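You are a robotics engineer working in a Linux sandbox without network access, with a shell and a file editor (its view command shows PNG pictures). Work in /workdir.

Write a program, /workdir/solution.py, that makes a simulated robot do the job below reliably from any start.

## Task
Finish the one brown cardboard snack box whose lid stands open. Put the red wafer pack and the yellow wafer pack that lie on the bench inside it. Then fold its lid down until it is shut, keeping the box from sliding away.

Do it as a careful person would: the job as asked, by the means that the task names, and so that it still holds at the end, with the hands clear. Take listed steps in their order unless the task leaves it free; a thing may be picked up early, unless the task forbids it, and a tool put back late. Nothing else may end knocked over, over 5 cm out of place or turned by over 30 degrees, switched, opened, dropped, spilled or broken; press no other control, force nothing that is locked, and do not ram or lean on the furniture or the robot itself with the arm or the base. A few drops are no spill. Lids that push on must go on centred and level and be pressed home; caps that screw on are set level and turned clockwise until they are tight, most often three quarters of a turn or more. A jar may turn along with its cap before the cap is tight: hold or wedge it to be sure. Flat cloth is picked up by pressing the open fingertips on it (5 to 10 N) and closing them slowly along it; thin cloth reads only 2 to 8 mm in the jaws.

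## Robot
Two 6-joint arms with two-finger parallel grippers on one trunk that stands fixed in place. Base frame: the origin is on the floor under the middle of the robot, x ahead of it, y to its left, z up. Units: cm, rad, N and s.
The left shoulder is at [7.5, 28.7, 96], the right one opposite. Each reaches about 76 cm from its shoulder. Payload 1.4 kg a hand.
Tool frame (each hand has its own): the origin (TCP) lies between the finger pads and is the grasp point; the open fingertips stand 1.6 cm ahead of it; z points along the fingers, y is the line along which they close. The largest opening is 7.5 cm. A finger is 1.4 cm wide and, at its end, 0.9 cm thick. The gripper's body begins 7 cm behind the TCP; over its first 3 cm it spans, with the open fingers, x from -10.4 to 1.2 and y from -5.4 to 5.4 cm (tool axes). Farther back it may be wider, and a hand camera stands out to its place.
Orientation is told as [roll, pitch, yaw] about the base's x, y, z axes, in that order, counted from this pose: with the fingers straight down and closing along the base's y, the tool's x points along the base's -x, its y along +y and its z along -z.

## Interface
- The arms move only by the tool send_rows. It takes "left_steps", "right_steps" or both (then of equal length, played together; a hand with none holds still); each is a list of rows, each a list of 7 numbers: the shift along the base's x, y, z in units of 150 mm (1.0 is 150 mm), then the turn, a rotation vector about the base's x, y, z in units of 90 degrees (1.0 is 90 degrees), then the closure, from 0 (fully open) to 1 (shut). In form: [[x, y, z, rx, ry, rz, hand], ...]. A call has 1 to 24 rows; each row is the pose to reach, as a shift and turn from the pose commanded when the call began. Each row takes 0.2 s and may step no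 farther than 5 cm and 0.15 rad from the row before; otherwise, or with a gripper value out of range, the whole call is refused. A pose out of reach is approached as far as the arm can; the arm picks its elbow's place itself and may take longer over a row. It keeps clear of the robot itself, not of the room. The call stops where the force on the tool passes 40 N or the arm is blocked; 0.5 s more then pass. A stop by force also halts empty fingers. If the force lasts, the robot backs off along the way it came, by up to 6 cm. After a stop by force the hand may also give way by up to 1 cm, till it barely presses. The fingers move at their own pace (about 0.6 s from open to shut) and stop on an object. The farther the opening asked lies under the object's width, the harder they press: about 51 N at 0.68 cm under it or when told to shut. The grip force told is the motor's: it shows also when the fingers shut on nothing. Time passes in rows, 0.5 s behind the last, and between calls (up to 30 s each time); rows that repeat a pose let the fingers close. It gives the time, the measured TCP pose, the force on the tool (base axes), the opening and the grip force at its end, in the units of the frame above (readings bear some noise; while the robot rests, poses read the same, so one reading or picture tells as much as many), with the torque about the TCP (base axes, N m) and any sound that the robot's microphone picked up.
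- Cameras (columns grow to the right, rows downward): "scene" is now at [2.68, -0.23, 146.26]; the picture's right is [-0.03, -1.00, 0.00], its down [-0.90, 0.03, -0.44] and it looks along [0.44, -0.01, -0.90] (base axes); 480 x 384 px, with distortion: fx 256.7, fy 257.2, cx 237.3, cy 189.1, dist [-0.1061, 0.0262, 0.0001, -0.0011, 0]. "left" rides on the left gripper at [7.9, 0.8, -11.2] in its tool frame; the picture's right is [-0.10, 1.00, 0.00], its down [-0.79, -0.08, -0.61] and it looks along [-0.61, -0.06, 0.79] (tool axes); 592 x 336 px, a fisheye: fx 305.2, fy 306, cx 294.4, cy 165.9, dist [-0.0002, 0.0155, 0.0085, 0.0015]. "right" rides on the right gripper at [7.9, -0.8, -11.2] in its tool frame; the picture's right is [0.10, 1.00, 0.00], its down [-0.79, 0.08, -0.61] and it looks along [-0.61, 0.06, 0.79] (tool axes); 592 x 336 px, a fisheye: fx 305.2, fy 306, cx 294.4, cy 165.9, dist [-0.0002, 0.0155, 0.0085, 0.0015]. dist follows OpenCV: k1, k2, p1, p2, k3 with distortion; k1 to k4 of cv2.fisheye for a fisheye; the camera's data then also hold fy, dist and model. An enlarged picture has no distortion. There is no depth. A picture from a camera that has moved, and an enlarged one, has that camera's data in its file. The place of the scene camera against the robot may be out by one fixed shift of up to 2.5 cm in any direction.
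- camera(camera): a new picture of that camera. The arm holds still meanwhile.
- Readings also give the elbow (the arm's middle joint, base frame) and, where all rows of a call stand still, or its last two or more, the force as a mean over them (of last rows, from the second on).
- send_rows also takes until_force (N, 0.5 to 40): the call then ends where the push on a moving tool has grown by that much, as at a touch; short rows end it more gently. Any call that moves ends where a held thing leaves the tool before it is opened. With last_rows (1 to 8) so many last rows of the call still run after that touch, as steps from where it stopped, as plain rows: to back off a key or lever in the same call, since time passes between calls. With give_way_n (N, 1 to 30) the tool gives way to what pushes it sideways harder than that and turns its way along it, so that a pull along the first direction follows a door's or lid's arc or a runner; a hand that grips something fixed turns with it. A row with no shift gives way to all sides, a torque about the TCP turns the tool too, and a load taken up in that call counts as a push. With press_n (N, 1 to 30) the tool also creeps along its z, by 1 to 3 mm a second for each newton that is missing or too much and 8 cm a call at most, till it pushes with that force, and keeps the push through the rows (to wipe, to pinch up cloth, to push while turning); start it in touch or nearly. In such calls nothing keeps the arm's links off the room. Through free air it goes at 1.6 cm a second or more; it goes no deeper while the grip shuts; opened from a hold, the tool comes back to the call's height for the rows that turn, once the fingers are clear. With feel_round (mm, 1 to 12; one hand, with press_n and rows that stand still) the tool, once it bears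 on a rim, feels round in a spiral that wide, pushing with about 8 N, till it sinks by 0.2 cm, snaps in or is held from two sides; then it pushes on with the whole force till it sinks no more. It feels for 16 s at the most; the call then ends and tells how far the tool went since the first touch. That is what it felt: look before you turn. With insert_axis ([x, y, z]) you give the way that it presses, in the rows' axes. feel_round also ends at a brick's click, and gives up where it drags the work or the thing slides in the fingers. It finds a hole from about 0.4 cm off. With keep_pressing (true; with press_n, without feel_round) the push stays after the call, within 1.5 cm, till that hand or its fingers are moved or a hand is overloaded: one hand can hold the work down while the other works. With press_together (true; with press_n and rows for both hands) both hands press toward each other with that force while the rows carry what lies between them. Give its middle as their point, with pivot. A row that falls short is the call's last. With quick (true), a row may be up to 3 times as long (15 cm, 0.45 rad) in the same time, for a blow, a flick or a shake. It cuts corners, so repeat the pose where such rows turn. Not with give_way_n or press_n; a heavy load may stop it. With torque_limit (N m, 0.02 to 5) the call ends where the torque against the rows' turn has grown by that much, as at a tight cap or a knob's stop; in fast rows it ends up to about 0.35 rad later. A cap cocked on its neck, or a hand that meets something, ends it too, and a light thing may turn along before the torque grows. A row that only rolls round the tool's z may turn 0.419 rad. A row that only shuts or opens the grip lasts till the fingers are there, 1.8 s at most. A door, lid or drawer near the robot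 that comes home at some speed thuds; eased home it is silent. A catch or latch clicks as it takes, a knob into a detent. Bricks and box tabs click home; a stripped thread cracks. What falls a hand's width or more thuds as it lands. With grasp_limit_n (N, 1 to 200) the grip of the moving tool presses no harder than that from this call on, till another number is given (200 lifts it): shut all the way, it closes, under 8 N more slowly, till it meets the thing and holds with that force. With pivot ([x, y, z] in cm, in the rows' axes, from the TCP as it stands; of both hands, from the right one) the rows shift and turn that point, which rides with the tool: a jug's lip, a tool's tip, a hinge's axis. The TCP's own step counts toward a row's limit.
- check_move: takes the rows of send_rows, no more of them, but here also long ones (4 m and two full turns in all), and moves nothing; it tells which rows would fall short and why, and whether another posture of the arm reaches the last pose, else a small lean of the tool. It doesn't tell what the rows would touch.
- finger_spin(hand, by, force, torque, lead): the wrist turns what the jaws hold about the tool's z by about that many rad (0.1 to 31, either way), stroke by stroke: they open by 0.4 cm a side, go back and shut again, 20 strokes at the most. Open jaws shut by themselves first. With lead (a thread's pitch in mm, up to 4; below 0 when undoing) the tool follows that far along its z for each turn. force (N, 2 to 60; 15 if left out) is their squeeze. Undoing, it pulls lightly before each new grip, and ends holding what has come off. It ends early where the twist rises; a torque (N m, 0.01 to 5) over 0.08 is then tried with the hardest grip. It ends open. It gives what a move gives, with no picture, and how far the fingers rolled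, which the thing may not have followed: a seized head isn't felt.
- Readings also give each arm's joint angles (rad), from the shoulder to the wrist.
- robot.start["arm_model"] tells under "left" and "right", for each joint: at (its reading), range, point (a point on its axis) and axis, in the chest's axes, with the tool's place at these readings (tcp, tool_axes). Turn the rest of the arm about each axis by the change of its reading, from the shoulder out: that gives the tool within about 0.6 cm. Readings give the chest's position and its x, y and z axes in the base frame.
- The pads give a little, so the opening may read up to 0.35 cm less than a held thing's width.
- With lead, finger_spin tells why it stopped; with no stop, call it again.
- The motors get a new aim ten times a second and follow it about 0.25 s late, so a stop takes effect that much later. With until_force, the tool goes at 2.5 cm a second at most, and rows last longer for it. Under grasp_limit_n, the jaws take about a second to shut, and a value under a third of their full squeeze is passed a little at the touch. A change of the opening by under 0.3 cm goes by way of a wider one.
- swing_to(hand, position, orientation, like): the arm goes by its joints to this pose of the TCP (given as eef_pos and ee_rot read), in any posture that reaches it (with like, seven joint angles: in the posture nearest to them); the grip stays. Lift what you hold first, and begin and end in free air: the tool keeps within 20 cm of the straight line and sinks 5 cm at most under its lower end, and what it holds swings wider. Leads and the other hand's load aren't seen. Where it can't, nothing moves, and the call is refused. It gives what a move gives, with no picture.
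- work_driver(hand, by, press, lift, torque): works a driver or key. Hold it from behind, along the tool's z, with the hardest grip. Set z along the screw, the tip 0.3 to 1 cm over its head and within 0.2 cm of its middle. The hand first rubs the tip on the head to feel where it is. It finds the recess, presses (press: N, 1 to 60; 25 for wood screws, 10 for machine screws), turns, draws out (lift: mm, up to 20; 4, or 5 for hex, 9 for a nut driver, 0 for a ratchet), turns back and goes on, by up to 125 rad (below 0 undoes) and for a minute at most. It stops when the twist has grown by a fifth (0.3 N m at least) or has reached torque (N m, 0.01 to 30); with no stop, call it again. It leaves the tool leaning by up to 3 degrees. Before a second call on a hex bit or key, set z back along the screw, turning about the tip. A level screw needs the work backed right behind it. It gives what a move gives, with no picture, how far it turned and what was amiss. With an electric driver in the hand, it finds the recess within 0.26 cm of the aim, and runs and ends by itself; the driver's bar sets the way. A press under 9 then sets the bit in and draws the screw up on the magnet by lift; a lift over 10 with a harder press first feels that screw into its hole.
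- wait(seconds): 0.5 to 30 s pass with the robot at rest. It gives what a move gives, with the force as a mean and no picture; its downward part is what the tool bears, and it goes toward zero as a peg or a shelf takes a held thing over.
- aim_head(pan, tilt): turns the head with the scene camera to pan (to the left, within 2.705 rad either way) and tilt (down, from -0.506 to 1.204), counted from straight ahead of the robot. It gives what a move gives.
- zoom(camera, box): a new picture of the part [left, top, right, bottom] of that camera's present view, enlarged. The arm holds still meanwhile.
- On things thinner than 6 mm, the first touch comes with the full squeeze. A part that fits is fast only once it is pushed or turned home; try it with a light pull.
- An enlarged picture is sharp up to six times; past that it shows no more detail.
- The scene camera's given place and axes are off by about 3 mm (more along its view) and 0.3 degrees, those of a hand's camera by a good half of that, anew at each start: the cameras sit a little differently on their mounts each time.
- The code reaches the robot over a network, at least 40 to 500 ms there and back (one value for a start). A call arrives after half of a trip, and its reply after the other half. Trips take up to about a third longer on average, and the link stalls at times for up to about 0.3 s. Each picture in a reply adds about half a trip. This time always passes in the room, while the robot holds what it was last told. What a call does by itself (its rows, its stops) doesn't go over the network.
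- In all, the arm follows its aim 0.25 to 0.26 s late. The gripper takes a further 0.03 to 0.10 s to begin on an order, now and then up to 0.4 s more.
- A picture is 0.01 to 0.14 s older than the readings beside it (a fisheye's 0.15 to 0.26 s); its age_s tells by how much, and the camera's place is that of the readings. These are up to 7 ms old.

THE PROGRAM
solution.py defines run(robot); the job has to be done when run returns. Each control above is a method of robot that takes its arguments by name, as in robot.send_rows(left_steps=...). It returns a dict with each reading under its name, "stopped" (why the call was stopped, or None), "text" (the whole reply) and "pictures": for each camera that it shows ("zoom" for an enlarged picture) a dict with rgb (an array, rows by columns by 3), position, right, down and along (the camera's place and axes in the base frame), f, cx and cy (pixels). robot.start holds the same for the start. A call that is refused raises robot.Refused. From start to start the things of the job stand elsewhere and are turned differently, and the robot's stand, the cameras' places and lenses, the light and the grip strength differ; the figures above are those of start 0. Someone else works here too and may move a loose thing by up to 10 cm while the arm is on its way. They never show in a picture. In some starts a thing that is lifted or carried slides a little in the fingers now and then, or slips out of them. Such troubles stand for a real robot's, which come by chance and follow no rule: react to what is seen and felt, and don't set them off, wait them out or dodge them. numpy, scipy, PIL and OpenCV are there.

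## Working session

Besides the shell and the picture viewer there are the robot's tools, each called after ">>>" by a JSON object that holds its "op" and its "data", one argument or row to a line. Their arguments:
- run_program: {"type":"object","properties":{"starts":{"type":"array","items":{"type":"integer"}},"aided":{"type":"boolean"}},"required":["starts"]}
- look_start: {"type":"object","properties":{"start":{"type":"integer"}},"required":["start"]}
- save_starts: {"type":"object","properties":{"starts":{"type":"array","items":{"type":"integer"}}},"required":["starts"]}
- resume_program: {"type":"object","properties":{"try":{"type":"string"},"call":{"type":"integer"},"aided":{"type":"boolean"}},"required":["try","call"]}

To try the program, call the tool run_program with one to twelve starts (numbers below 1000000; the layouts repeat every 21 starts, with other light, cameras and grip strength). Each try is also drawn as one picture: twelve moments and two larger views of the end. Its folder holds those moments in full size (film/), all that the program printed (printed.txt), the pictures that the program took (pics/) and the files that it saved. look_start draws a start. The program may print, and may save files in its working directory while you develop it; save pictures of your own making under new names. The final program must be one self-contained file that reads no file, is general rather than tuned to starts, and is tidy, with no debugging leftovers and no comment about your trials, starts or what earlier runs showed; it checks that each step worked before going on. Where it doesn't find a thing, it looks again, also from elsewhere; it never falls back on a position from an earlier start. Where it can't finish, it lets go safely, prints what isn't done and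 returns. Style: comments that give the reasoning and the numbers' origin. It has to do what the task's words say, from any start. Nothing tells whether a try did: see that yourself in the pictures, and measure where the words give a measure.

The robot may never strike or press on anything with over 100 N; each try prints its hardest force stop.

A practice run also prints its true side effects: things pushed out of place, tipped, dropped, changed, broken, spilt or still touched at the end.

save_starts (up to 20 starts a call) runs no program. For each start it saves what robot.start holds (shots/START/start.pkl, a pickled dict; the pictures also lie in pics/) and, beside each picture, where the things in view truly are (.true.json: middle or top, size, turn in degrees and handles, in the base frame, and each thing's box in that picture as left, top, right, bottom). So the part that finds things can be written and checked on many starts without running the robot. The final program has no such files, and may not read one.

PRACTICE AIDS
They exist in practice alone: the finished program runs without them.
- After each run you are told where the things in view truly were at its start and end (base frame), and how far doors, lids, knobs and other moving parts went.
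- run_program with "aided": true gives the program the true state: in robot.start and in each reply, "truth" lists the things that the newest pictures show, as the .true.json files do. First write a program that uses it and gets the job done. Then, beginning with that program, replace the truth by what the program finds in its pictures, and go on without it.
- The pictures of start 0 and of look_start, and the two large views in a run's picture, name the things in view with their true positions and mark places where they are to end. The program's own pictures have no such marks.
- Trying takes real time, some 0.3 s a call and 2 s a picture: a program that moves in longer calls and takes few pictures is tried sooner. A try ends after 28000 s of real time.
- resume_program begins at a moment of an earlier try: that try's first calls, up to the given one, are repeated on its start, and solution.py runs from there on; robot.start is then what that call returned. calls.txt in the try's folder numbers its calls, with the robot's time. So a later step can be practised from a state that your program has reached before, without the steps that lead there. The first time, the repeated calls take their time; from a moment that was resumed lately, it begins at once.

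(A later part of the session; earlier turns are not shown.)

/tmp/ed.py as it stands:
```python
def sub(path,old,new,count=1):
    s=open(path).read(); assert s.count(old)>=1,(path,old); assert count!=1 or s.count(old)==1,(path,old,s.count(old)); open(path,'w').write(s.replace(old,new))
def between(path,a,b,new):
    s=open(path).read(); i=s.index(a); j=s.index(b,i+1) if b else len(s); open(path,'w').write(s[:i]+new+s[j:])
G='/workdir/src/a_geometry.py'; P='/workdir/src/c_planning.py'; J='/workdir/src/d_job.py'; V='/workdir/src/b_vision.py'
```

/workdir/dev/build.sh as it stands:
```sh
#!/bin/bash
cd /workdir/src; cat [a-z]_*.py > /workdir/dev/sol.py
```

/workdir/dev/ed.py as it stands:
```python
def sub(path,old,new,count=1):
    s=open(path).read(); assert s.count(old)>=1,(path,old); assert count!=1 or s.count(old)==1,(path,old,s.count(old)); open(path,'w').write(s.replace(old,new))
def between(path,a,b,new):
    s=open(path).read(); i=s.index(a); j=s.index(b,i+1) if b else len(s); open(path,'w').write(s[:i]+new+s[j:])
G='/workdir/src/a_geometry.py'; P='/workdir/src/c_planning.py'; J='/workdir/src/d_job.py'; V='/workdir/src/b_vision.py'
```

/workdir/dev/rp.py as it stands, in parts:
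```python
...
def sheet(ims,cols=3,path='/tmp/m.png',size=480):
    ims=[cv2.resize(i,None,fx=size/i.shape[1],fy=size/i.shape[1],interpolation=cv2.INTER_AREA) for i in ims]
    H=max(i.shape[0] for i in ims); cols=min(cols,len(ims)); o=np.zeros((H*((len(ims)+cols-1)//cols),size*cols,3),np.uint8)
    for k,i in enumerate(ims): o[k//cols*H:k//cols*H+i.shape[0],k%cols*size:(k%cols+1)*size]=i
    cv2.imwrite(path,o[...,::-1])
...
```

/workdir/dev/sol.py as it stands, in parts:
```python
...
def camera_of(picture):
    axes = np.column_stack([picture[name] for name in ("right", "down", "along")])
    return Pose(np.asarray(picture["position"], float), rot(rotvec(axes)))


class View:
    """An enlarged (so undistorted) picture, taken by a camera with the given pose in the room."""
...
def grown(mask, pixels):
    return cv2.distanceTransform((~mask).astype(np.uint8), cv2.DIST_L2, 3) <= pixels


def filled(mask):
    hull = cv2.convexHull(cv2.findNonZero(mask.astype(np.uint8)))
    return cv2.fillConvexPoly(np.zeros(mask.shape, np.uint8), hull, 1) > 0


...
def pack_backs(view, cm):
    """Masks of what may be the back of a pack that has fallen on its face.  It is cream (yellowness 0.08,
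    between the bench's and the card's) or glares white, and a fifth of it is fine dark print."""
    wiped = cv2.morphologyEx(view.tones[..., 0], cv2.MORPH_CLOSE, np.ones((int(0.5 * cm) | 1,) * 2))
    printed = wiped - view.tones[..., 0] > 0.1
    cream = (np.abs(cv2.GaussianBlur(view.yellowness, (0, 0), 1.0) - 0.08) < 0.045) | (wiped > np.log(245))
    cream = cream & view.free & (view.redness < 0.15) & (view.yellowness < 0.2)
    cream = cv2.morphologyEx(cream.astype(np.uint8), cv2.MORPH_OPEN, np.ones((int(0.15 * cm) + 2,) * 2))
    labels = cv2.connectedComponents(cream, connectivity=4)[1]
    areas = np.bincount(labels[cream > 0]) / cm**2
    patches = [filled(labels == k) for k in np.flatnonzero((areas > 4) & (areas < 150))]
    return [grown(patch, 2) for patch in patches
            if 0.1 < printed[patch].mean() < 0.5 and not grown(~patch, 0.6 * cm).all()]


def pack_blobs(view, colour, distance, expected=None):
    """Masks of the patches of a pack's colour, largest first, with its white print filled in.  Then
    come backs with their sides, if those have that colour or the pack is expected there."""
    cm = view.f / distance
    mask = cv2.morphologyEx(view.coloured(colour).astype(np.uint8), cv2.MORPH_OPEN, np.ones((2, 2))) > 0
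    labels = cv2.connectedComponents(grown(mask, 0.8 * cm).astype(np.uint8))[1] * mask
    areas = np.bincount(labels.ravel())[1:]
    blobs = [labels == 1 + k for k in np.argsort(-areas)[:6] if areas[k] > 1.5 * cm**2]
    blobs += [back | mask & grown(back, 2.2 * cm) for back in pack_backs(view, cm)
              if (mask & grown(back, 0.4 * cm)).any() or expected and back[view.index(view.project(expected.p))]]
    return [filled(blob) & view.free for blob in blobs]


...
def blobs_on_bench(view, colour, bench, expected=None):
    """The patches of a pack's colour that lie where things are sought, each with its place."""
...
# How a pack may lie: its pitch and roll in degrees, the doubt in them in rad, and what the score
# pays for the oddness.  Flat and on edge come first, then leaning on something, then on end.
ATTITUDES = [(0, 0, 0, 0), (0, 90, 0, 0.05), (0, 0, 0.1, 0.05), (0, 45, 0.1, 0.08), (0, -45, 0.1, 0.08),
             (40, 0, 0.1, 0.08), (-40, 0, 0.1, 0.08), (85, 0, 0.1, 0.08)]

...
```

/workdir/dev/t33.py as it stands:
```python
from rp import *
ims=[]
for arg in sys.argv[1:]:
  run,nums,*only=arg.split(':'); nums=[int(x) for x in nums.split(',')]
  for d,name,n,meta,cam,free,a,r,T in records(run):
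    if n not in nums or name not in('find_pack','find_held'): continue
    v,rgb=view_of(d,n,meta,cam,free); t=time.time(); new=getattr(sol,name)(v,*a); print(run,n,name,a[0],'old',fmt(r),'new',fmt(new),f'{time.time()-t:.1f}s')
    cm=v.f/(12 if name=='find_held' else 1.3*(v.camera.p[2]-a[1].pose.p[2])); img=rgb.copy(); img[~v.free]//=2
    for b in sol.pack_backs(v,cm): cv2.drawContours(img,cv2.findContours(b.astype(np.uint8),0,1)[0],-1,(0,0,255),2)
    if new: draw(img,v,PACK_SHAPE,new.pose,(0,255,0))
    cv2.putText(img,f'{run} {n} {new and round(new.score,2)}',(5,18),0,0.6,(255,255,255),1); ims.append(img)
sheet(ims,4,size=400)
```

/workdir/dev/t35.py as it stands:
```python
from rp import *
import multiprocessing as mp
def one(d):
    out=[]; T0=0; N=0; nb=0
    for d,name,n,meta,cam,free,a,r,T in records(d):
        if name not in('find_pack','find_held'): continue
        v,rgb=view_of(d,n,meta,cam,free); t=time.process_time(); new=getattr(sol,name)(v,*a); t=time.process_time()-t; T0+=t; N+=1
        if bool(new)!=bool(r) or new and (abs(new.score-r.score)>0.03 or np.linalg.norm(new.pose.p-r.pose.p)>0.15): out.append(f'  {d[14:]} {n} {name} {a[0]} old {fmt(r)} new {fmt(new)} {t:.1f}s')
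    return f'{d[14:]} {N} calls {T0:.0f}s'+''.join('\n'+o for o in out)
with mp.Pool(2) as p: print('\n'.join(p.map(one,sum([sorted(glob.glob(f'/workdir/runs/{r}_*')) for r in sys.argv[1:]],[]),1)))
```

View /tmp/m.png

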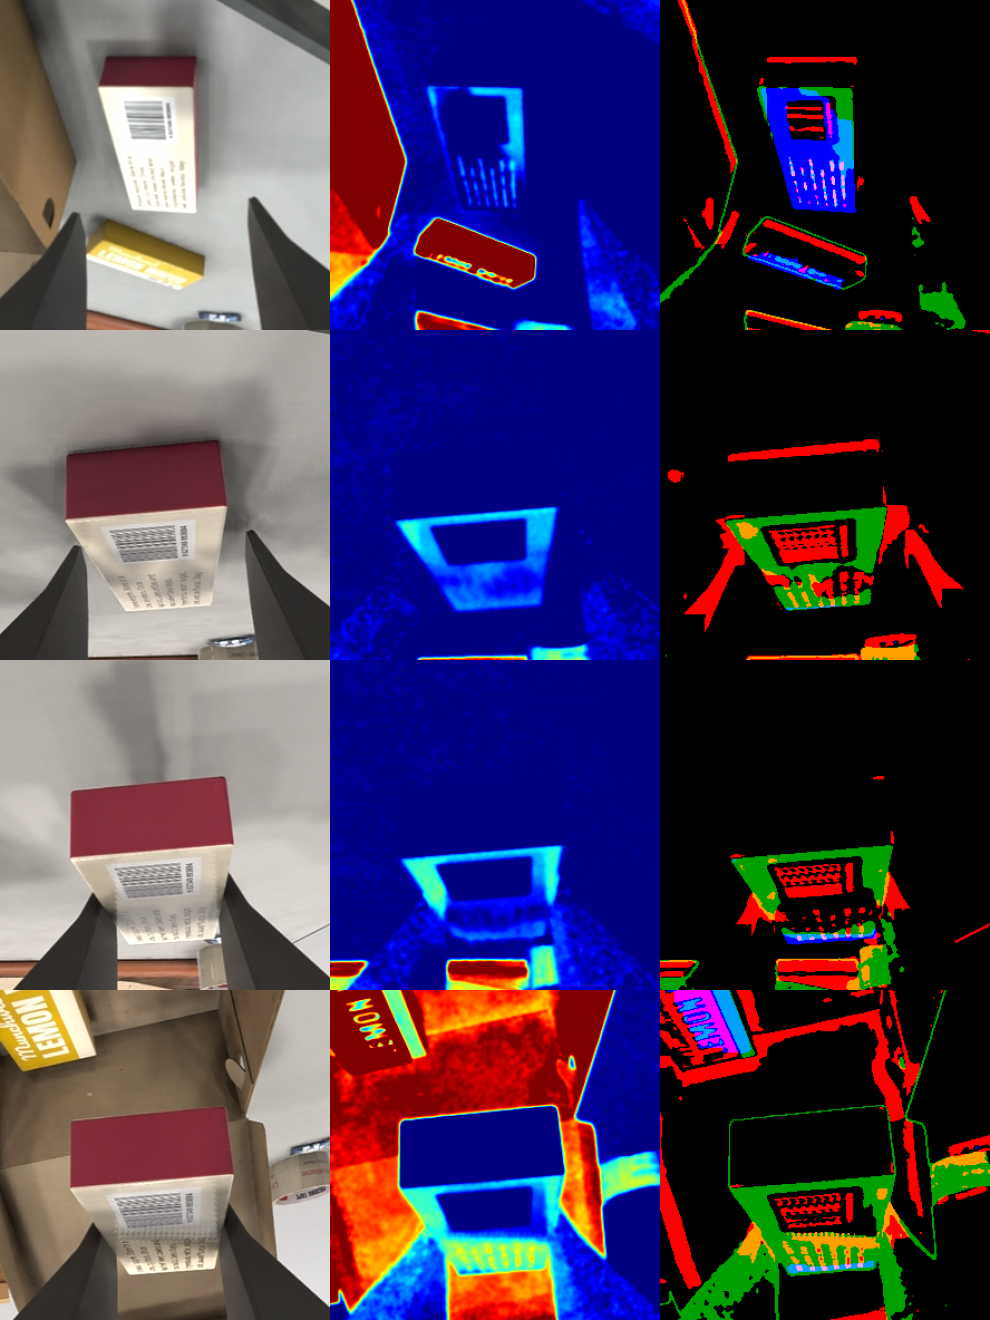

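```bash
cd /workdir/dev; cat > /tmp/e.py <<'EOF'
from ed import *
sub(V,'if 0.1 < printed[patch].mean() < 0.5','if 0.06 < printed[patch].mean() < 0.5')
sub(V,'''    """Masks of the patches of a pack's colour, largest first, with its white print filled in.  Then
    come backs with their sides, if those have that colour or the pack is expected there."""''',
'''    """Masks, largest first, of the patches of a pack's colour with its white print filled in, and of
    backs with their sides, if those have that colour or the pack is expected there."""''')
sub(V,'''    return [filled(blob) & view.free for blob in blobs]''','''    return sorted((filled(blob) & view.free for blob in blobs), key=np.sum, reverse=True)''')
sub(V,'''# pays for the oddness.  Flat and on edge come first, then leaning on something, then on end.
ATTITUDES = [(0, 0, 0, 0), (0, 90, 0, 0.05), (0, 0, 0.1, 0.05), (0, 45, 0.1, 0.08), (0, -45, 0.1, 0.08),
             (40, 0, 0.1, 0.08), (-40, 0, 0.1, 0.08), (85, 0, 0.1, 0.08)]''','''# pays for the oddness.  Face up, face down and on edge come first, then leaning, then on end.
ATTITUDES = [(0, 0, 0, 0), (0, 180, 0, 0.04), (0, 90, 0, 0.05), (0, 0, 0.1, 0.05), (0, 45, 0.1, 0.08),
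             (0, -45, 0.1, 0.08), (40, 0, 0.1, 0.08), (-40, 0, 0.1, 0.08), (85, 0, 0.1, 0.08)]''')
EOF
PYTHONPATH=. python3 /tmp/e.py; bash build.sh; export OMP_NUM_THREADS=1 OPENBLAS_NUM_THREADS=1; python3 t33.py 030:39,44,53,60,66,76 031_start182:51,54,56 031_start77:44,51,57,81 031_start56:80,117,130,145,149,151,158,160,169 | sed 's/old.*new//'
```

```text
030 39 find_pack red  Fit(0.96 n177 P([47.9  9.5 73.2] z[-0.01  0.    1.  ] y27)) 0.2s
030 44 find_pack red  Fit(0.93 n147 P([48.1  9.5 72.8] z[ 0.02  0.02 -1.  ] y-153)) 21.3s
030 53 find_pack red  Fit(0.89 n74 P([48.1  9.9 72.7] z[ 0.03  0.01 -1.  ] y-154)) 17.8s
030 60 find_pack red  Fit(0.98 n141 P([48.1  9.6 72.9] z[-0.02 -0.01  1.  ] y-153)) 0.4s
030 66 find_pack red  Fit(0.94 n158 P([47.8  9.6 72.8] z[-0.02  0.01  1.  ] y-153)) 31.3s
030 76 find_pack red  Fit(0.92 n141 P([48.   9.5 72.9] z[-0.03  0.02  1.  ] y-153)) 22.6s
031_start182 51 find_pack red  Fit(0.92 n147 P([46.9  9.9 73. ] z[ 0.02 -0.03 -1.  ] y12)) 28.1s
031_start182 54 find_pack red  Fit(0.95 n147 P([46.8 10.  73. ] z[ 0.02 -0.02 -1.  ] y-168)) 29.7s
031_start182 56 find_pack red  Fit(0.92 n177 P([46.6  9.9 73.1] z[-0.02 -0.    1.  ] y12)) 24.8s
031_start77 44 find_pack red  Fit(0.96 n177 P([50.3 10.7 73.4] z[-0.01  0.01  1.  ] y-150)) 0.3s
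031_start77 51 find_pack red  Fit(0.94 n147 P([50.2 10.9 73.2] z[-0.    0.01 -1.  ] y-150)) 26.1s
031_start77 57 find_pack red  Fit(0.91 n147 P([50.  10.7 73.1] z[ 0.02  0.01 -1.  ] y-150)) 20.4s
031_start77 81 find_pack red  Fit(0.93 n147 P([50.  10.7 73.3] z[-0.  0. -1.] y-151)) 21.8s
031_start56 80 find_pack red  Fit(0.96 n177 P([49.3 16.6 73. ] z[-0. -0.  1.] y-163)) 0.2s
031_start56 117 find_pack red  Fit(1.02 n63 P([49.2 16.5 72.9] z[-0.01 -0.03  1.  ] y17)) 0.5s
031_start56 130 find_pack red  Fit(0.96 n141 P([49.3 16.7 73.3] z[-0.02  0.    1.  ] y-164)) 0.5s
031_start56 145 find_pack red  Fit(0.96 n111 P([49.2 16.7 72.8] z[ 0.01  0.01 -1.  ] y17)) 3.2s
031_start56 149 find_pack red  Fit(0.94 n111 P([49.2 16.7 72.8] z[ 0.01  0.01 -1.  ] y-163)) 16.7s
031_start56 151 find_pack red  Fit(0.87 n140 P([49.3 16.8 72.7] z[-0.02 -0.01  1.  ] y17)) 7.9s
031_start56 158 find_held red  Fit(0.88 n99 P([0.2 0.2 0.9] z[-0.58 -0.01 -0.82] y179)) 3.7s
031_start56 160 find_held red  Fit(0.86 n98 P([0.2 0.1 0.9] z[-0.58 -0.   -0.82] y-180)) 4.3s
031_start56 169 find_pack red  Fit(0.88 n147 P([50.8 -0.2 73. ] z[ 0.01 -0.03 -1.  ] y-158)) 18.9s
```

```bash
cd /workdir/dev; export OMP_NUM_THREADS=1 OPENBLAS_NUM_THREADS=1; time python3 t35.py 028 029 026
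```

```text
028_start126 15 calls 5s
028_start127 15 calls 17s
028_start128 15 calls 5s
028_start129 15 calls 5s
028_start131 15 calls 4s
028_start133 15 calls 22s
028_start134 17 calls 4s
028_start135 15 calls 4s
028_start136 15 calls 23s
  028_start136 51 find_pack yellow old Fit(0.92 n177 P([65.2 28.5 73.1] z[ 0.02 -0.02  1.  ] y178)) new Fit(0.93 n147 P([64.8 28.3 73.4] z[-0. -0. -1.] y-3)) 6.0s
028_start138 15 calls 3s
028_start140 17 calls 4s
028_start145 17 calls 19s
029_start151 23 calls 31s
  029_start151 108 find_pack yellow old Fit(0.97 n177 P([50.3 -9.5 73.2] z[0.01 0.12 0.99] y-20)) new Fit(0.97 n117 P([50.6 -8.3 73.9] z[ 0.09  0.07 -0.99] y-18)) 2.5s
029_start152 24 calls 6s
029_start153 17 calls 49s
029_start161 24 calls 6s
026_start42 21 calls 54s
026_start45 22 calls 21s
  026_start45 9 find_pack yellow old Fit(0.94 n177 P([51.1 16.3 72.4] z[-0.02 -0.02  1.  ] y-92)) new Fit(0.95 n147 P([50.9 16.2 72.8] z[ 0.  0. -1.] y-93)) 1.2s
  026_start45 82 find_pack yellow old Fit(0.94 n177 P([51.2 16.3 72.3] z[-0.02 -0.02  1.  ] y-93)) new Fit(0.95 n147 P([50.9 16.2 72.8] z[ 0.  0. -1.] y-93)) 1.3s
026_start48 17 calls 7s
026_start50 23 calls 24s
026_start53 34 calls 62s
026_start56 15 calls 3s
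real	3m47.465s
user	6m43.823s
sys	0m1.864s
```

```bash
cd /workdir/dev; cat > /tmp/e.py <<'EOF'
from ed import *
sub(V,'''# pays for the oddness.  Face up, face down and on edge come first, then leaning, then on end.
ATTITUDES = [(0, 0, 0, 0), (0, 180, 0, 0.04), (0, 90, 0, 0.05), (0, 0, 0.1, 0.05), (0, 45, 0.1, 0.08),
             (0, -45, 0.1, 0.08), (40, 0, 0.1, 0.08), (-40, 0, 0.1, 0.08), (85, 0, 0.1, 0.08)]''','''# pays for the oddness.  Flat and on edge come first, then leaning on something, then on end.
ATTITUDES = [(0, 0, 0, 0), (0, 90, 0, 0.05), (0, 0, 0.1, 0.05), (0, 45, 0.1, 0.08), (0, -45, 0.1, 0.08),
             (40, 0, 0.1, 0.08), (-40, 0, 0.1, 0.08), (85, 0, 0.1, 0.08)]''')
EOF
PYTHONPATH=. python3 /tmp/e.py; bash build.sh; grep -h "find_pack" ../runs/02[0-9]*/log.txt | head -3; grep "find_pack" ../runs/0[23][0-9]*/log.txt | grep -E " n[0-9]{2} " | sed 's/.*runs.//; s/log.txt//' | awk '{print}' | grep -E " n[2-6][0-9] " | cut -c1-190 | head -40; cat wrap.py | head -80
```

```text
   > find_packs 
     - find_pack v009 red -> Fit(0.96 n177 P([ 49.8 -21.5  73. ] z[ 0.   -0.01  1.  ] y-156))  [0.6s]
     - find_pack v010 yellow -> Fit(1.01 n177 P([60.7  9.2 73. ] z[0.   0.01 1.  ] y50))  [0.6s]
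021_start25/:     - find_pack v112 yellow -> Fit(0.96 n57 P([63.   7.7 70.7] z[-0.05  0.06  1.  ] y51))  [0.3s]
026_start53/:     - find_pack v099 yellow -> Fit(0.95 n51 P([54.9 -1.2 76.2] z[ 0.82 -0.27  0.51] y-17))  [0.1s]
026_start53/:     - find_pack v101 yellow -> Fit(1.00 n54 P([55.1 -1.4 76. ] z[ 0.83 -0.26  0.5 ] y-16))  [0.1s]
026_start53/:     - find_pack v138 yellow -> Fit(1.10 n38 P([56.1 -0.7 75.9] z[ 0.73 -0.08  0.68] y-5))  [0.1s]
026_start53/:     - find_pack v141 yellow -> Fit(1.08 n35 P([56.2 -0.8 75.8] z[ 0.72 -0.1   0.68] y-7))  [0.1s]
026_start53/:     - find_pack v144 yellow -> Fit(0.97 n46 P([56.1 -0.9 75.8] z[ 0.72 -0.11  0.68] y-8))  [0.1s]
027_start50/:     - find_pack v019 red -> Fit(0.97 n65 P([ 66.5 -27.3  72.8] z[-0.04 -0.03  1.  ] y45))  [0.5s]
030_start182/:       - find_pack v060 red -> Fit(0.67 n26 P([41.3  9.3 77.1] z[-0.46  0.18  0.87] y-90))  [4.6s]
030_start182/:       - find_pack v082 red -> Fit(0.79 n30 P([46.9 14.8 79. ] z[ 0.85 -0.43  0.32] y-21))  [9.8s]
030_start182/:       - find_pack v140 red -> Fit(0.71 n37 P([42.2  7.9 75.8] z[0.65 0.03 0.76] y-177))  [7.2s]
030_start182/:       - find_pack v158 red -> Fit(0.79 n28 P([47.8 14.6 75.6] z[ 0.48 -0.02  0.88] y-161))  [6.9s]
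030_start182/:       - find_pack v176 red -> Fit(0.71 n47 P([41.9  9.6 78.7] z[ 0.68 -0.38  0.62] y151))  [10.3s]
030_start182/:       - find_pack v194 red -> Fit(0.75 n28 P([46.9 15.  78.9] z[ 0.92 -0.24  0.3 ] y-24))  [6.6s]
030_start182/:       - find_pack v212 red -> Fit(0.65 n59 P([41.1  6.4 76. ] z[ 0.39 -0.53  0.76] y133))  [8.2s]
030_start182/:       - find_pack v230 red -> Fit(0.74 n32 P([47.  14.6 77. ] z[0.41 0.21 0.89] y-161))  [10.8s]
031_start182/:     - find_pack v122 red -> Fit(0.93 n57 P([37.8  7.2 76.9] z[0.41 0.45 0.79] y-162))  [8.3s]
031_start56/:       - find_pack v121 red -> Fit(0.82 n20 P([47.4 15.7 75.4] z[-0.5  -0.14  0.86] y12))  [4.5s]
031_start77/:     - find_pack v057 red -> Fit(0.73 n50 P([43.7  7.4 77.5] z[0.34 0.68 0.65] y41))  [6.5s]
031_start77/:     - find_pack v073 red -> Fit(0.85 n56 P([42.9  6.7 77.9] z[0.67 0.39 0.63] y30))  [8.3s]
031_start77/:     - find_pack v087 red -> Fit(0.86 n61 P([43.3  6.9 77.6] z[0.68 0.39 0.62] y30))  [9.5s]
import sys,time,traceback,pickle
import numpy as np, sol
from sol import *
np.set_printoptions(precision=2,suppress=True,linewidth=200)
F=None; DEPTH=[0]; LAST={}; NPIC=[0]
def log(*a): print('  '*DEPTH[0],*a,file=F,flush=True)
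def fmt(v):
    if isinstance(v,Pose): return f"P({np.round(v.p,1)} z{np.round(v.R[:,2],2)} y{np.degrees(yaw_of(v.R)):.0f})" if v.p.ndim==1 else 'Poses'
    if isinstance(v,Fit): return f"Fit({v.score:.2f} n{v.count} {fmt(v.pose)})"
    if isinstance(v,Box): return f"Box({fmt(v.pose)} lid {np.degrees(v.lid):.1f})"
    if isinstance(v,Arm): return v.side
    if isinstance(v,View): return f'v{v.number:03d}'
    if isinstance(v,Plan): return f"Plan({v.cost:.1f} {fmt(v.grasp)} {fmt(v.spot)})"
    if isinstance(v,Grasp): return f"{v.arm.side} G({v.cost:.1f} {fmt(v.pose)} roll {np.degrees(np.arcsin(v.pose.R[2,1])):.0f} {v.lift})"
    if isinstance(v,Drag): return f"Drag({v.cost:.1f} {v.arm.side} {fmt(v.touch)} {v.step})"
    if isinstance(v,Release): return f"Rel({v.cost:.1f} {fmt(v.pose)} {np.round(v.landing,1)})"
    if isinstance(v,Closing): return f"Closing({v.cost:.1f} {v.pusher.side} {v.R[:,2]} {v.touch} leave {np.degrees(v.angles[v.leave]):.0f} {fmt(v.stop)})"
    if isinstance(v,(str,bool,type(None))): return str(v)
    if isinstance(v,float): return f'{v:.2f}'
    if isinstance(v,np.ndarray) and v.size<=4: return str(v)
    return ''
def truth(T):
    o=''
    for t in T:
        if t['name']=='snack box' and 'top' in t: o+=f"box {t['top']} {t['yaw']} "
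        if t['name']=='lid': o+=f"lid {t['now']} "
        if t['name']=='wafer pack': o+=f"pack {t['centre']} {t['yaw']} {t.get('tilt')} "
    return o
def trace(owner,name,enter=False,after=None,quiet=False):
    f=getattr(owner,name)
    def g(*a,**k):
        t=time.process_time(); s=' '.join(filter(None,map(fmt,a[:2] if name in('find_pack','fit_nearby') else a)))
        if enter: log('>',name,s); DEPTH[0]+=1
        try: r=f(*a,**k)
        except Setback as e:
            if enter: DEPTH[0]-=1
            log('!',name,e); raise
        if enter: DEPTH[0]-=1
        if quiet: return r
        if not enter or r is not None: log('<' if enter else '-',name,'' if enter else s,'->',fmt(r),after(r,*a) if after else '',f'[{time.process_time()-t:.1f}s]')
        return r
    setattr(owner,name,g)
def err(r,h,pose,*_): return f"err {h.pose.p-pose.p} {np.degrees(difference(h.pose,pose)[1]):.1f} lead {h.lead.p} w{h.width}"
for n in 'survey find_packs look_for visit_box fetch let_go put_in_box put_on_bench stow fold_lid approach drag'.split(): trace(Job,n,True)
trace(Job,'measure_box'); trace(Job,'watch_box',quiet=True); trace(Job,'travel',after=lambda r,j,*a:err(r,*a)); trace(Hand,'settle',after=err)
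trace(Job,'sight_load',after=lambda r,j,h,v:fmt(h.held.pose)+f' w{h.width}')
trace(Hand,'work_jaws',after=lambda r,h,w:h.width)
trace(Hand,'align',after=lambda r,h,*_:f'shift {h.shift} slack {np.degrees(h.slack[3:])}')
for n in 'fit_nearby find_pack find_held direct_plan relay_plan closing_plan costs_of_sides search_box drag_plan'.split(): trace(sol,n)
_si=Surface.__init__
def _sinit(s,*a): _si(s,*a); r=s.spots; log('surface',len(r),r.min(0,initial=99),r.max(0,initial=-99))
Surface.__init__=_sinit
_sw=Hand.sweep
def sweep(h,corners):
    if h.held:
        q=np.concatenate([np.linspace(a,b,8) for a,b in zip(corners,corners[1:])]); p=to_world(h.tool(q),h.held.pose.p)[:,0]
        log('carry: highest',round(p[:,2].max()-72,1),'length',round(np.linalg.norm(np.diff(p,axis=0),axis=1).sum()),'least x',round(p[:,0].min()))
    return _sw(h,corners)
Hand.sweep=sweep
_pb=Job.let_go
def let_go(j,h,rel):
    log('release',fmt(rel),'pack at',fmt(compose(rel.pose,h.held.pose)),'bench',round(j.room.bench,2)); return _pb(j,h,rel)
Job.let_go=let_go
class Spy:
    def __init__(s,robot): s._r=robot; s.start=robot.start; s.Refused=robot.Refused; s.n=0
    def __getattr__(s,name):
        def call(**k):
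            r=getattr(s._r,name)(**k); s.n+=1
            if r.get('pictures'): LAST['pic']=s.n+1; pass
            if 'truth' in r:
                T=truth(r['truth']); LAST['truth']=[t for t in r['truth'] if t['name'] in('wafer pack','lid','snack box')]
                if T!=LAST.get('T') and (name!='send_rows' or r['stopped'] or 'grasp_limit_n' in k): log('   T',T); LAST['T']=T
            extra=[l for l in r['text'].split('\n') if l.strip() and not l.startswith(('left_','right_','time','chest','head','truth'))]
            if name=='send_rows':
                side='left' if 'left_steps' in k else 'right'; LAST['t']=r['time']
                odd=[l for l in extra if 'joints allow' not in l and 'heard' not in l]
                q=np.array(r[side+'_joint angles']); P=Pose(np.array(r[side+'_eef_pos']),Rotation.from_euler('xyz',r[side+'_ee_rot']).as_matrix()@DOWN)
                print(s.n,side,len(k[side+'_steps']),np.round(k[side+'_steps'][-1],3),P.p,q,joints_for(side,P)[0],r[side+'_ft_force'],odd,file=M,flush=True)
                if odd and not r['stopped']: log('   ??',odd,q)
                if r['stopped'] or any('heard' in l for l in extra): log('   !!',r['stopped'],extra,r[side+'_ft_force'])
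```

```bash
cd /workdir/dev; tail -n +81 wrap.py; grep -n "find_packs" -A3 ../runs/031_start56/log.txt | cut -c1-170 | head -60
```

```text
            return r
        return call
def run(robot):
    global F,M
    M=open('moves.txt','w'); F=open('log.txt','w'); t=time.process_time()
    try: sol.run(Spy(robot))
    except Exception: log(traceback.format_exc()); print(traceback.format_exc()[-600:])
    log('cpu',round(time.process_time()-t),'robot time',LAST.get('t'))
# --- record vision calls
import cv2
_vi=View.__init__
def _init(s,picture,camera): _vi(s,picture,camera); s.number=LAST.get('pic'); s.picture=picture
View.__init__=_init
SAVED=set(); RECORD=True
def record(name):
    f=getattr(sol,name)
    def g(view,*a,**k):
        r=f(view,*a,**k)
        if not RECORD: return r
        if view.number not in SAVED:
            SAVED.add(view.number); cv2.imwrite(f'v{view.number:03d}.png',np.ascontiguousarray(view.picture['rgb'][...,::-1]),[cv2.IMWRITE_PNG_COMPRESSION,1])
        meta={k:v for k,v in view.picture.items() if k!='rgb'}
        with open('rec.pkl','ab') as o: pickle.dump((name,view.number,meta,view.camera,np.packbits(view.free),a,r,LAST.get('truth')),o)
        return r
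    setattr(sol,name,g)
for n in ('fit_nearby','find_pack','find_held','measure_lid'): record(n)
# --- scripted mishaps for testing the recovery: scenarios.json is a list, of which each try takes the first
import json,os
def scenario():
    p='/workdir/dev/scenarios.json'
    L=json.load(open(p)) if os.path.exists(p) else []
    if not L: return None
    json.dump(L[1:],open(p,'w')); return L[0]
_run=run
def run(robot):
    sc=scenario()
    if sc and 'drop' in sc:
        _lg=Job.let_go; n=[0]
        def lg(j,h,rel):
            n[0]+=1
            if n[0]!=sc.get('nth',1): return _lg(j,h,rel)
            log('SCENARIO',sc)
            at=compose(rel.entry,h.held.pose).p; box=j.room.box.pose
            want=to_world(box,np.array([*sc['drop'],0.]))[0]; step=(want-at)*[1,1,0]+sc.get('up',0)*Z
            j.travel(h,shifted(rel.entry,step)); log('drop at',to_local(box,compose(h.pose,h.held.pose).p),'length along',box.R.T@compose(h.pose,h.held.pose).R[:,0])
            h.work_jaws(7.5); h.colour=h.seat=None
            if sc.get('stop'): j.robot.wait(seconds=1); raise ValueError('test over')
            raise Setback('test drop')
        Job.let_go=lg
    if sc and 'unsight' in sc:
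        _sb=Job.sight_box; m=[0]
        def sb(j,h,v):
            if h.seat and m[0]<sc['unsight']: m[0]+=1; h.sighted=False; log('SCENARIO',sc); return False
            return _sb(j,h,v)
        Job.sight_box=sb
    if sc and 'heldup' in sc:
        _st=Hand.settle; m=[0]
        def st(h,pose,*a):
            _st(h,pose,*a)
            if h.seat:
                m[0]+=1
                if m[0]==sc['heldup']: h.lead,h.sighted=USUAL_LEAD,False; log('SCENARIO',sc); raise Setback('test held up')
        Hand.settle=st
    if sc and 'relay' in sc:
        _gp=sol.grip_plan; n=[0]
        def gp(arms,room,colour,spots,side_costs):
            if n[0] or colour!=sc['relay']: return _gp(arms,room,colour,spots,side_costs)
            return sol.relay_plan(arms,room,colour,spots,side_costs) or _gp(arms,room,colour,spots,side_costs)
        sol.grip_plan=gp; _pb2=Job.put_on_bench
        def pb(j,h,spot=None): n[0]=1; return _pb2(j,h,spot)
        Job.put_on_bench=pb
    _run(robot)
5:   > find_packs 
6-     - find_pack v009 yellow -> Fit(0.99 n177 P([61.2 15.  72.9] z[-0.  0.  1.] y84))  [0.2s]
7-     - find_pack v010 red -> Fit(1.06 n177 P([ 44.7 -21.6  72.9] z[-0.   -0.01  1.  ] y129))  [0.7s]
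8-     surface 123 [ 50.75 -54.    71.93] [77.   28.5  71.93]
--
60:   > find_packs 
61-     - find_pack v044 yellow -> Fit(0.99 n177 P([61.2 15.  72.8] z[-0.  0.  1.] y84))  [0.3s]
62-     - find_pack v045 red -> Fit(0.91 n147 P([48.4  7.6 73.9] z[ 0.34 -0.94  0.  ] y20))  [5.7s]
63-     surface 146 [ 50.75 -54.    71.93] [77.   28.5  71.93]
--
87:   > find_packs 
88-     - find_pack v061 yellow -> Fit(1.00 n177 P([61.2 15.  72.8] z[-0.  0.  1.] y84))  [0.3s]
89-     surface 145 [ 50.75 -54.    71.93] [77.   28.5  71.93]
90- > stow red
--
119:   > find_packs 
120-     - find_pack v079 yellow -> Fit(1.00 n177 P([61.2 15.  72.8] z[-0. -0.  1.] y84))  [0.3s]
121-     - find_pack v080 red -> Fit(0.95 n177 P([49.3 16.6 73. ] z[-0. -0.  1.] y-163))  [0.7s]
122-     surface 141 [ 50.75 -54.    71.93] [ 77.   -22.75  71.93]
--
172:   > find_packs 
173-     surface 143 [ 50.75 -54.    71.93] [77.   28.5  71.93]
174- > stow red
175-   > look_for left red
--
206:   > find_packs 
207-     surface 143 [ 50.75 -54.    71.93] [77.   28.5  71.93]
208- > stow red
209-   > look_for left red
--
263:   > find_packs 
264-     surface 168 [ 50.75 -54.    71.93] [77.   28.5  71.93]
265- > fold_lid 
266-   - closing_plan  -> Closing(2.6 left [ 0.4  -0.85 -0.34] (-2.5, 9.4) leave 9 P([45.  -5.2 75. ] z[ 0.65  0.41 -0.64] y-67))  [21.2s]
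--
286:   > find_packs 
287-     surface 192 [ 50.75 -54.    71.93] [77.   28.5  71.93]
288- cpu 299 robot time 710.1
```

```bash
cd /workdir/runs/031_start56; ls; ls pics | sed -n '1,400p' | tr '\n' ' ' | cut -c1-1500; sed -n 64,90p log.txt | cut -c1-170; sed -n 166,174p log.txt | cut -c1-170;  sed -n 200,208p log.txt | cut -c1-170
```

```text
calls.txt
film
film.png
log.txt
moves.txt
pics
printed.txt
rec.pkl
solution.py
v007.png
v009.png
v010.png
v012.png
v013.png
v016.png
v017.png
v020.png
v021.png
v024.png
v027.png
v031.png
v034.png
v035.png
v038.png
v042.png
v044.png
v045.png
v047.png
v048.png
v050.png
v051.png
v057.png
v059.png
v061.png
v063.png
v064.png
v066.png
v067.png
v069.png
v070.png
v075.png
v077.png
v079.png
v080.png
v082.png
v083.png
v086.png
v088.png
v093.png
v097.png
v098.png
v100.png
v101.png
v110.png
v111.png
v112.png
v114.png
v117.png
v118.png
v121.png
v122.png
v124.png
v125.png
v129.png
v130.png
v132.png
v135.png
v138.png
v139.png
v141.png
v142.png
v144.png
v145.png
v149.png
v151.png
v158.png
v160.png
v161.png
v169.png
v170.png
v171.png
v173.png
v177.png
v178.png
v185.png
v186.png
v199.png
v202.png
000_left.json 000_left.png 000_right.json 000_right.png 000_scene.json 000_scene.png 005_scene.json 005_scene.png 006_zoom.json 006_zoom.png 007_zoom.json 007_zoom.png 008_zoom.json 008_zoom.png 010_zoom.json 010_zoom.png 011_zoom.json 011_zoom.png 014_zoom.json 014_zoom.png 015_zoom.json 015_zoom.png 019_zoom.json 019_zoom.png 020_zoom.json 020_zoom.png 025_zoom.json 025_zoom.png 026_zoom.json 026_zoom.png 030_zoom.json 030_zoom.png 033_zoom.json 033_zoom.png 039_zoom.json 039_zoom.png 043_zoom.json 043_zoom.png 044_zoom.json 044_zoom.png 048_zoom.json 048_zoom.png 049_zoom.json 049_zoom.png 053_zoom.json 053_zoom.png 054_zoom.json 054_zoom.png 055_zoom.json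 055_zoom.png 056_zoom.json 056_zoom.png 059_zoom.json 059_zoom.png 060_zoom.json 060_zoom.png 063_zoom.json 063_zoom.png 064_zoom.json 064_zoom.png 071_zoom.json 071_zoom.png 074_zoom.json 074_zoom.png 075_zoom.json 075_zoom.png 076_zoom.json 076_zoom.png 078_zoom.json 078_zoom.png 080_zoom.json 080_zoom.png 082_zoom.json 082_zoom.png 083_zoom.json 083_zoom.png 086_zoom.json 086_zoom.png 087_zoom.json 087_zoom.png 093_zoom.json 093_zoom.png 095_zoom.json 095_zoom.png 096_zoom.json 096_zoom.png 097_zoom.json 097_zoom.png 099_zoom.json 099_zoom.png 101_zoom.json 101_zoom.png 102_zoom.json 102_zoom.png 106_zoom.json 106_zoom.png 108_zoom.json 108_zoom.png 114_zoom.json 114_zoom.png 119_zoom.json 119_zoom.png 120_zoom.json 120_zoom.png 122_zoom.json 122_zoom.png 123_zoom.json 123_zoom.png 133_zoom.json 133_zoom.png 134_zoom.
 > stow red
   - costs_of_sides red -> [2.24 2.3  0.   0.  ]  [2.0s]
   - direct_plan red [2.24 2.3  0.   0.  ] -> None  [1.5s]
   - relay_plan red [2.24 2.3  0.   0.  ] inf -> None  [2.0s]
   > visit_box left
     - travel left P([47.6  1.  96.2] z[ 0.33 -0.23 -0.91] y145) -> None err [-0.21  0.01  0.8 ] 0.3 lead [0.  0.  0.4] w7.48 [0.2s]
     - fit_nearby v047 -> Fit(0.65 n405 P([53.2 -1.7 71.3] z[-0.01  0.02  1.  ] y-64))  [7.5s]
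     - align left P([53.2 -1.7 71.3] z[-0.01  0.02  1.  ] y-64) P([51.4 -1.6 71.9] z[0. 0. 1.] y-64) -> None shift [-1.34 -1.    0.82] slack [ 1.06  0.88 -0.07] [0.0s]
   - direct_plan red [2.24 2.3  0.   0.  ] -> None  [1.8s]
   - relay_plan red [2.24 2.3  0.   0.  ] inf -> None  [2.3s]
   > drag red
     - drag_plan red -> Drag(3.8 left P([47.5  8.1 77.1] z[ 0.57 -0.3  -0.77] y-177) [1.56 8.86 0.  ])  [4.9s]
     > approach left P([45.8  9.  80.4] z[ 0.57 -0.3  -0.77] y-177)
       - travel left P([45.8  9.  80.4] z[ 0.57 -0.3  -0.77] y-177) -> None err [ 0.24 -0.03  0.93] 0.6 lead [0.  0.  0.4] w0.0 [0.3s]
       - fit_nearby v050 -> Fit(0.63 n258 P([51.4 -1.5 71.9] z[-0.01  0.    1.  ] y-64))  [0.6s]
       - align left P([51.4 -1.5 71.9] z[-0.01  0.    1.  ] y-64) P([51.4 -1.6 71.9] z[0. 0. 1.] y-64) -> None shift [-0.92 -1.17  1.04] slack [ 1.75  0.65 -0.07] [0.0s]
       - settle left P([45.8  9.  80.4] z[ 0.57 -0.3  -0.77] y-177) -> None err [0.01 0.02 0.03] 0.5 lead [-0.21  0.08 -0.46] w0.0 [0.0s]
 > survey 
   - fit_nearby v057 -> Fit(0.68 n429 P([51.7 -2.  71.9] z[0.01 0.   1.  ] y-66))  [0.4s]
   - measure_box Box(P([51.4 -1.6 71.9] z[0. 0. 1.] y-64) lid 119.5) -> Box(P([51.6 -2.  71.9] z[0. 0. 1.] y-66) lid 120.5)  [1.8s]
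   - travel left P([ 21.4  44.5 101.2] z[-0.03 -0.01 -1.  ] y180) 4.00 -> None err [-0.02 -0.1   0.04] 0.9 lead [0.  0.  0.4] w0.0 [0.2s]
   - fit_nearby v059 -> Fit(0.70 n429 P([51.6 -2.  71.9] z[ 0.01 -0.    1.  ] y-66))  [0.3s]
   - measure_box Box(P([51.6 -2.  71.9] z[0. 0. 1.] y-66) lid 120.5) -> Box(P([51.6 -2.  71.9] z[0. 0. 1.] y-66) lid 120.5)  [1.5s]
   > find_packs 
     - find_pack v061 yellow -> Fit(1.00 n177 P([61.2 15.  72.8] z[-0.  0.  1.] y84))  [0.3s]
     surface 145 [ 50.75 -54.    71.93] [77.   28.5  71.93]
 > stow red
 > survey 
   - fit_nearby v112 -> Fit(0.67 n202 P([51.7 -2.  71.9] z[0.01 0.   1.  ] y-66))  [0.4s]
   - measure_box Box(P([51.7 -2.  71.9] z[0. 0. 1.] y-66) lid 120.5) -> Box(P([51.7 -2.  71.9] z[0. 0. 1.] y-66) lid 120.5)  [1.4s]
   - travel left P([ 20.8  44.9 100.8] z[-0.02  0.01 -1.  ] y180) 4.00 -> None err [0.22 0.02 0.36] 0.3 lead [0.  0.  0.4] w7.53 [0.2s]
   - fit_nearby v114 -> Fit(0.70 n429 P([51.7 -2.  71.9] z[ 0.01 -0.    1.  ] y-66))  [0.4s]
   - measure_box Box(P([51.7 -2.  71.9] z[0. 0. 1.] y-66) lid 120.5) -> Box(P([51.7 -2.  71.9] z[0. 0. 1.] y-66) lid 120.5)  [2.1s]
   > find_packs 
     surface 143 [ 50.75 -54.    71.93] [77.   28.5  71.93]
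 > stow red
 > survey 
   - fit_nearby v132 -> Fit(0.69 n258 P([51.7 -2.1 71.9] z[0.01 0.   1.  ] y-66))  [0.3s]
   - measure_box Box(P([51.7 -2.  71.9] z[0. 0. 1.] y-66) lid 120.5) -> Box(P([51.7 -2.1 71.9] z[0. 0. 1.] y-66) lid 120.5)  [1.6s]
   - travel right P([ 21.3 -46.6 100.5] z[-0.05  0.02 -1.  ] y-179) 4.00 -> None err [ 0.09 -0.08  0.39] 0.5 lead [0.  0.  0.4] w6.2 [0.3s]
   - fit_nearby v135 -> Fit(0.70 n429 P([51.7 -2.  71.9] z[ 0.01 -0.    1.  ] y-66))  [0.3s]
   - measure_box Box(P([51.7 -2.1 71.9] z[0. 0. 1.] y-66) lid 120.5) -> Box(P([51.7 -2.  71.9] z[0. 0. 1.] y-66) lid 120.5)  [2.0s]
   > find_packs 
     surface 143 [ 50.75 -54.    71.93] [77.   28.5  71.93]
 > stow red
```

```bash
cd /workdir/dev; cat > t38.py <<'EOF'
# head's first stage on all bench views of some runs
from rp import *
import json
ims=[]
for run in sys.argv[1:]:
  for d in sorted(glob.glob(f'/workdir/runs/{run}*')):
    for j in sorted(glob.glob(d+'/pics/*_zoom.json')):
        m=json.load(open(j))
        if m['position'][2]<130 or m['f']>600: continue
        rgb=cv2.imread(j[:-4]+'png')[...,::-1].copy(); v=View(dict(m,rgb=rgb),camera_of(m)); img=rgb.copy()
        cm=v.f/(1.3*(v.camera.p[2]-72))
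        for b in pack_backs(v,cm): cv2.drawContours(img,cv2.findContours(b.astype(np.uint8),0,1)[0],-1,(0,0,255),1)
        o=''
        for c,col in(('red',(255,0,255)),('yellow',(0,255,0))):
            for b,mid in blobs_on_bench(v,c,72): cv2.drawContours(img,cv2.findContours(grown(b,3).astype(np.uint8),0,1)[0],-1,col,1); o+=f' {c} {mid[:2].round()} {b.sum()/cm**2:.1f}'
        print(j[14:],round(m['f']),round(cm,1),o); ims.append(img[60:330,80:400])
sheet(ims[:12],3,size=500)
EOF
python3 t38.py 031_start56
```

```text
031_start56/pics/006_zoom.json 281 2.9  red [ 44. -22.] 52.7 yellow [60. 15.] 41.7
031_start56/pics/008_zoom.json 281 2.9  red [ 44. -22.] 52.7 yellow [60. 15.] 41.6
031_start56/pics/049_zoom.json 281 2.9  red [49.  7.] 40.1 yellow [60. 17.] 18.6
031_start56/pics/054_zoom.json 281 2.9  red [49.  7.] 40.8 yellow [60. 15.] 41.6
031_start56/pics/075_zoom.json 281 2.9  yellow [60. 15.] 41.6
031_start56/pics/096_zoom.json 281 2.9  red [44. 15.] 3.7 yellow [60. 15.] 41.1
031_start56/pics/139_zoom.json 281 2.9  yellow [53. -5.] 33.2
031_start56/pics/163_zoom.json 281 2.9  yellow [53. -4.] 33.4
031_start56/pics/206_zoom.json 281 2.9  yellow [54. -4.] 32.6
031_start56/pics/238_zoom.json 281 2.9 
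```

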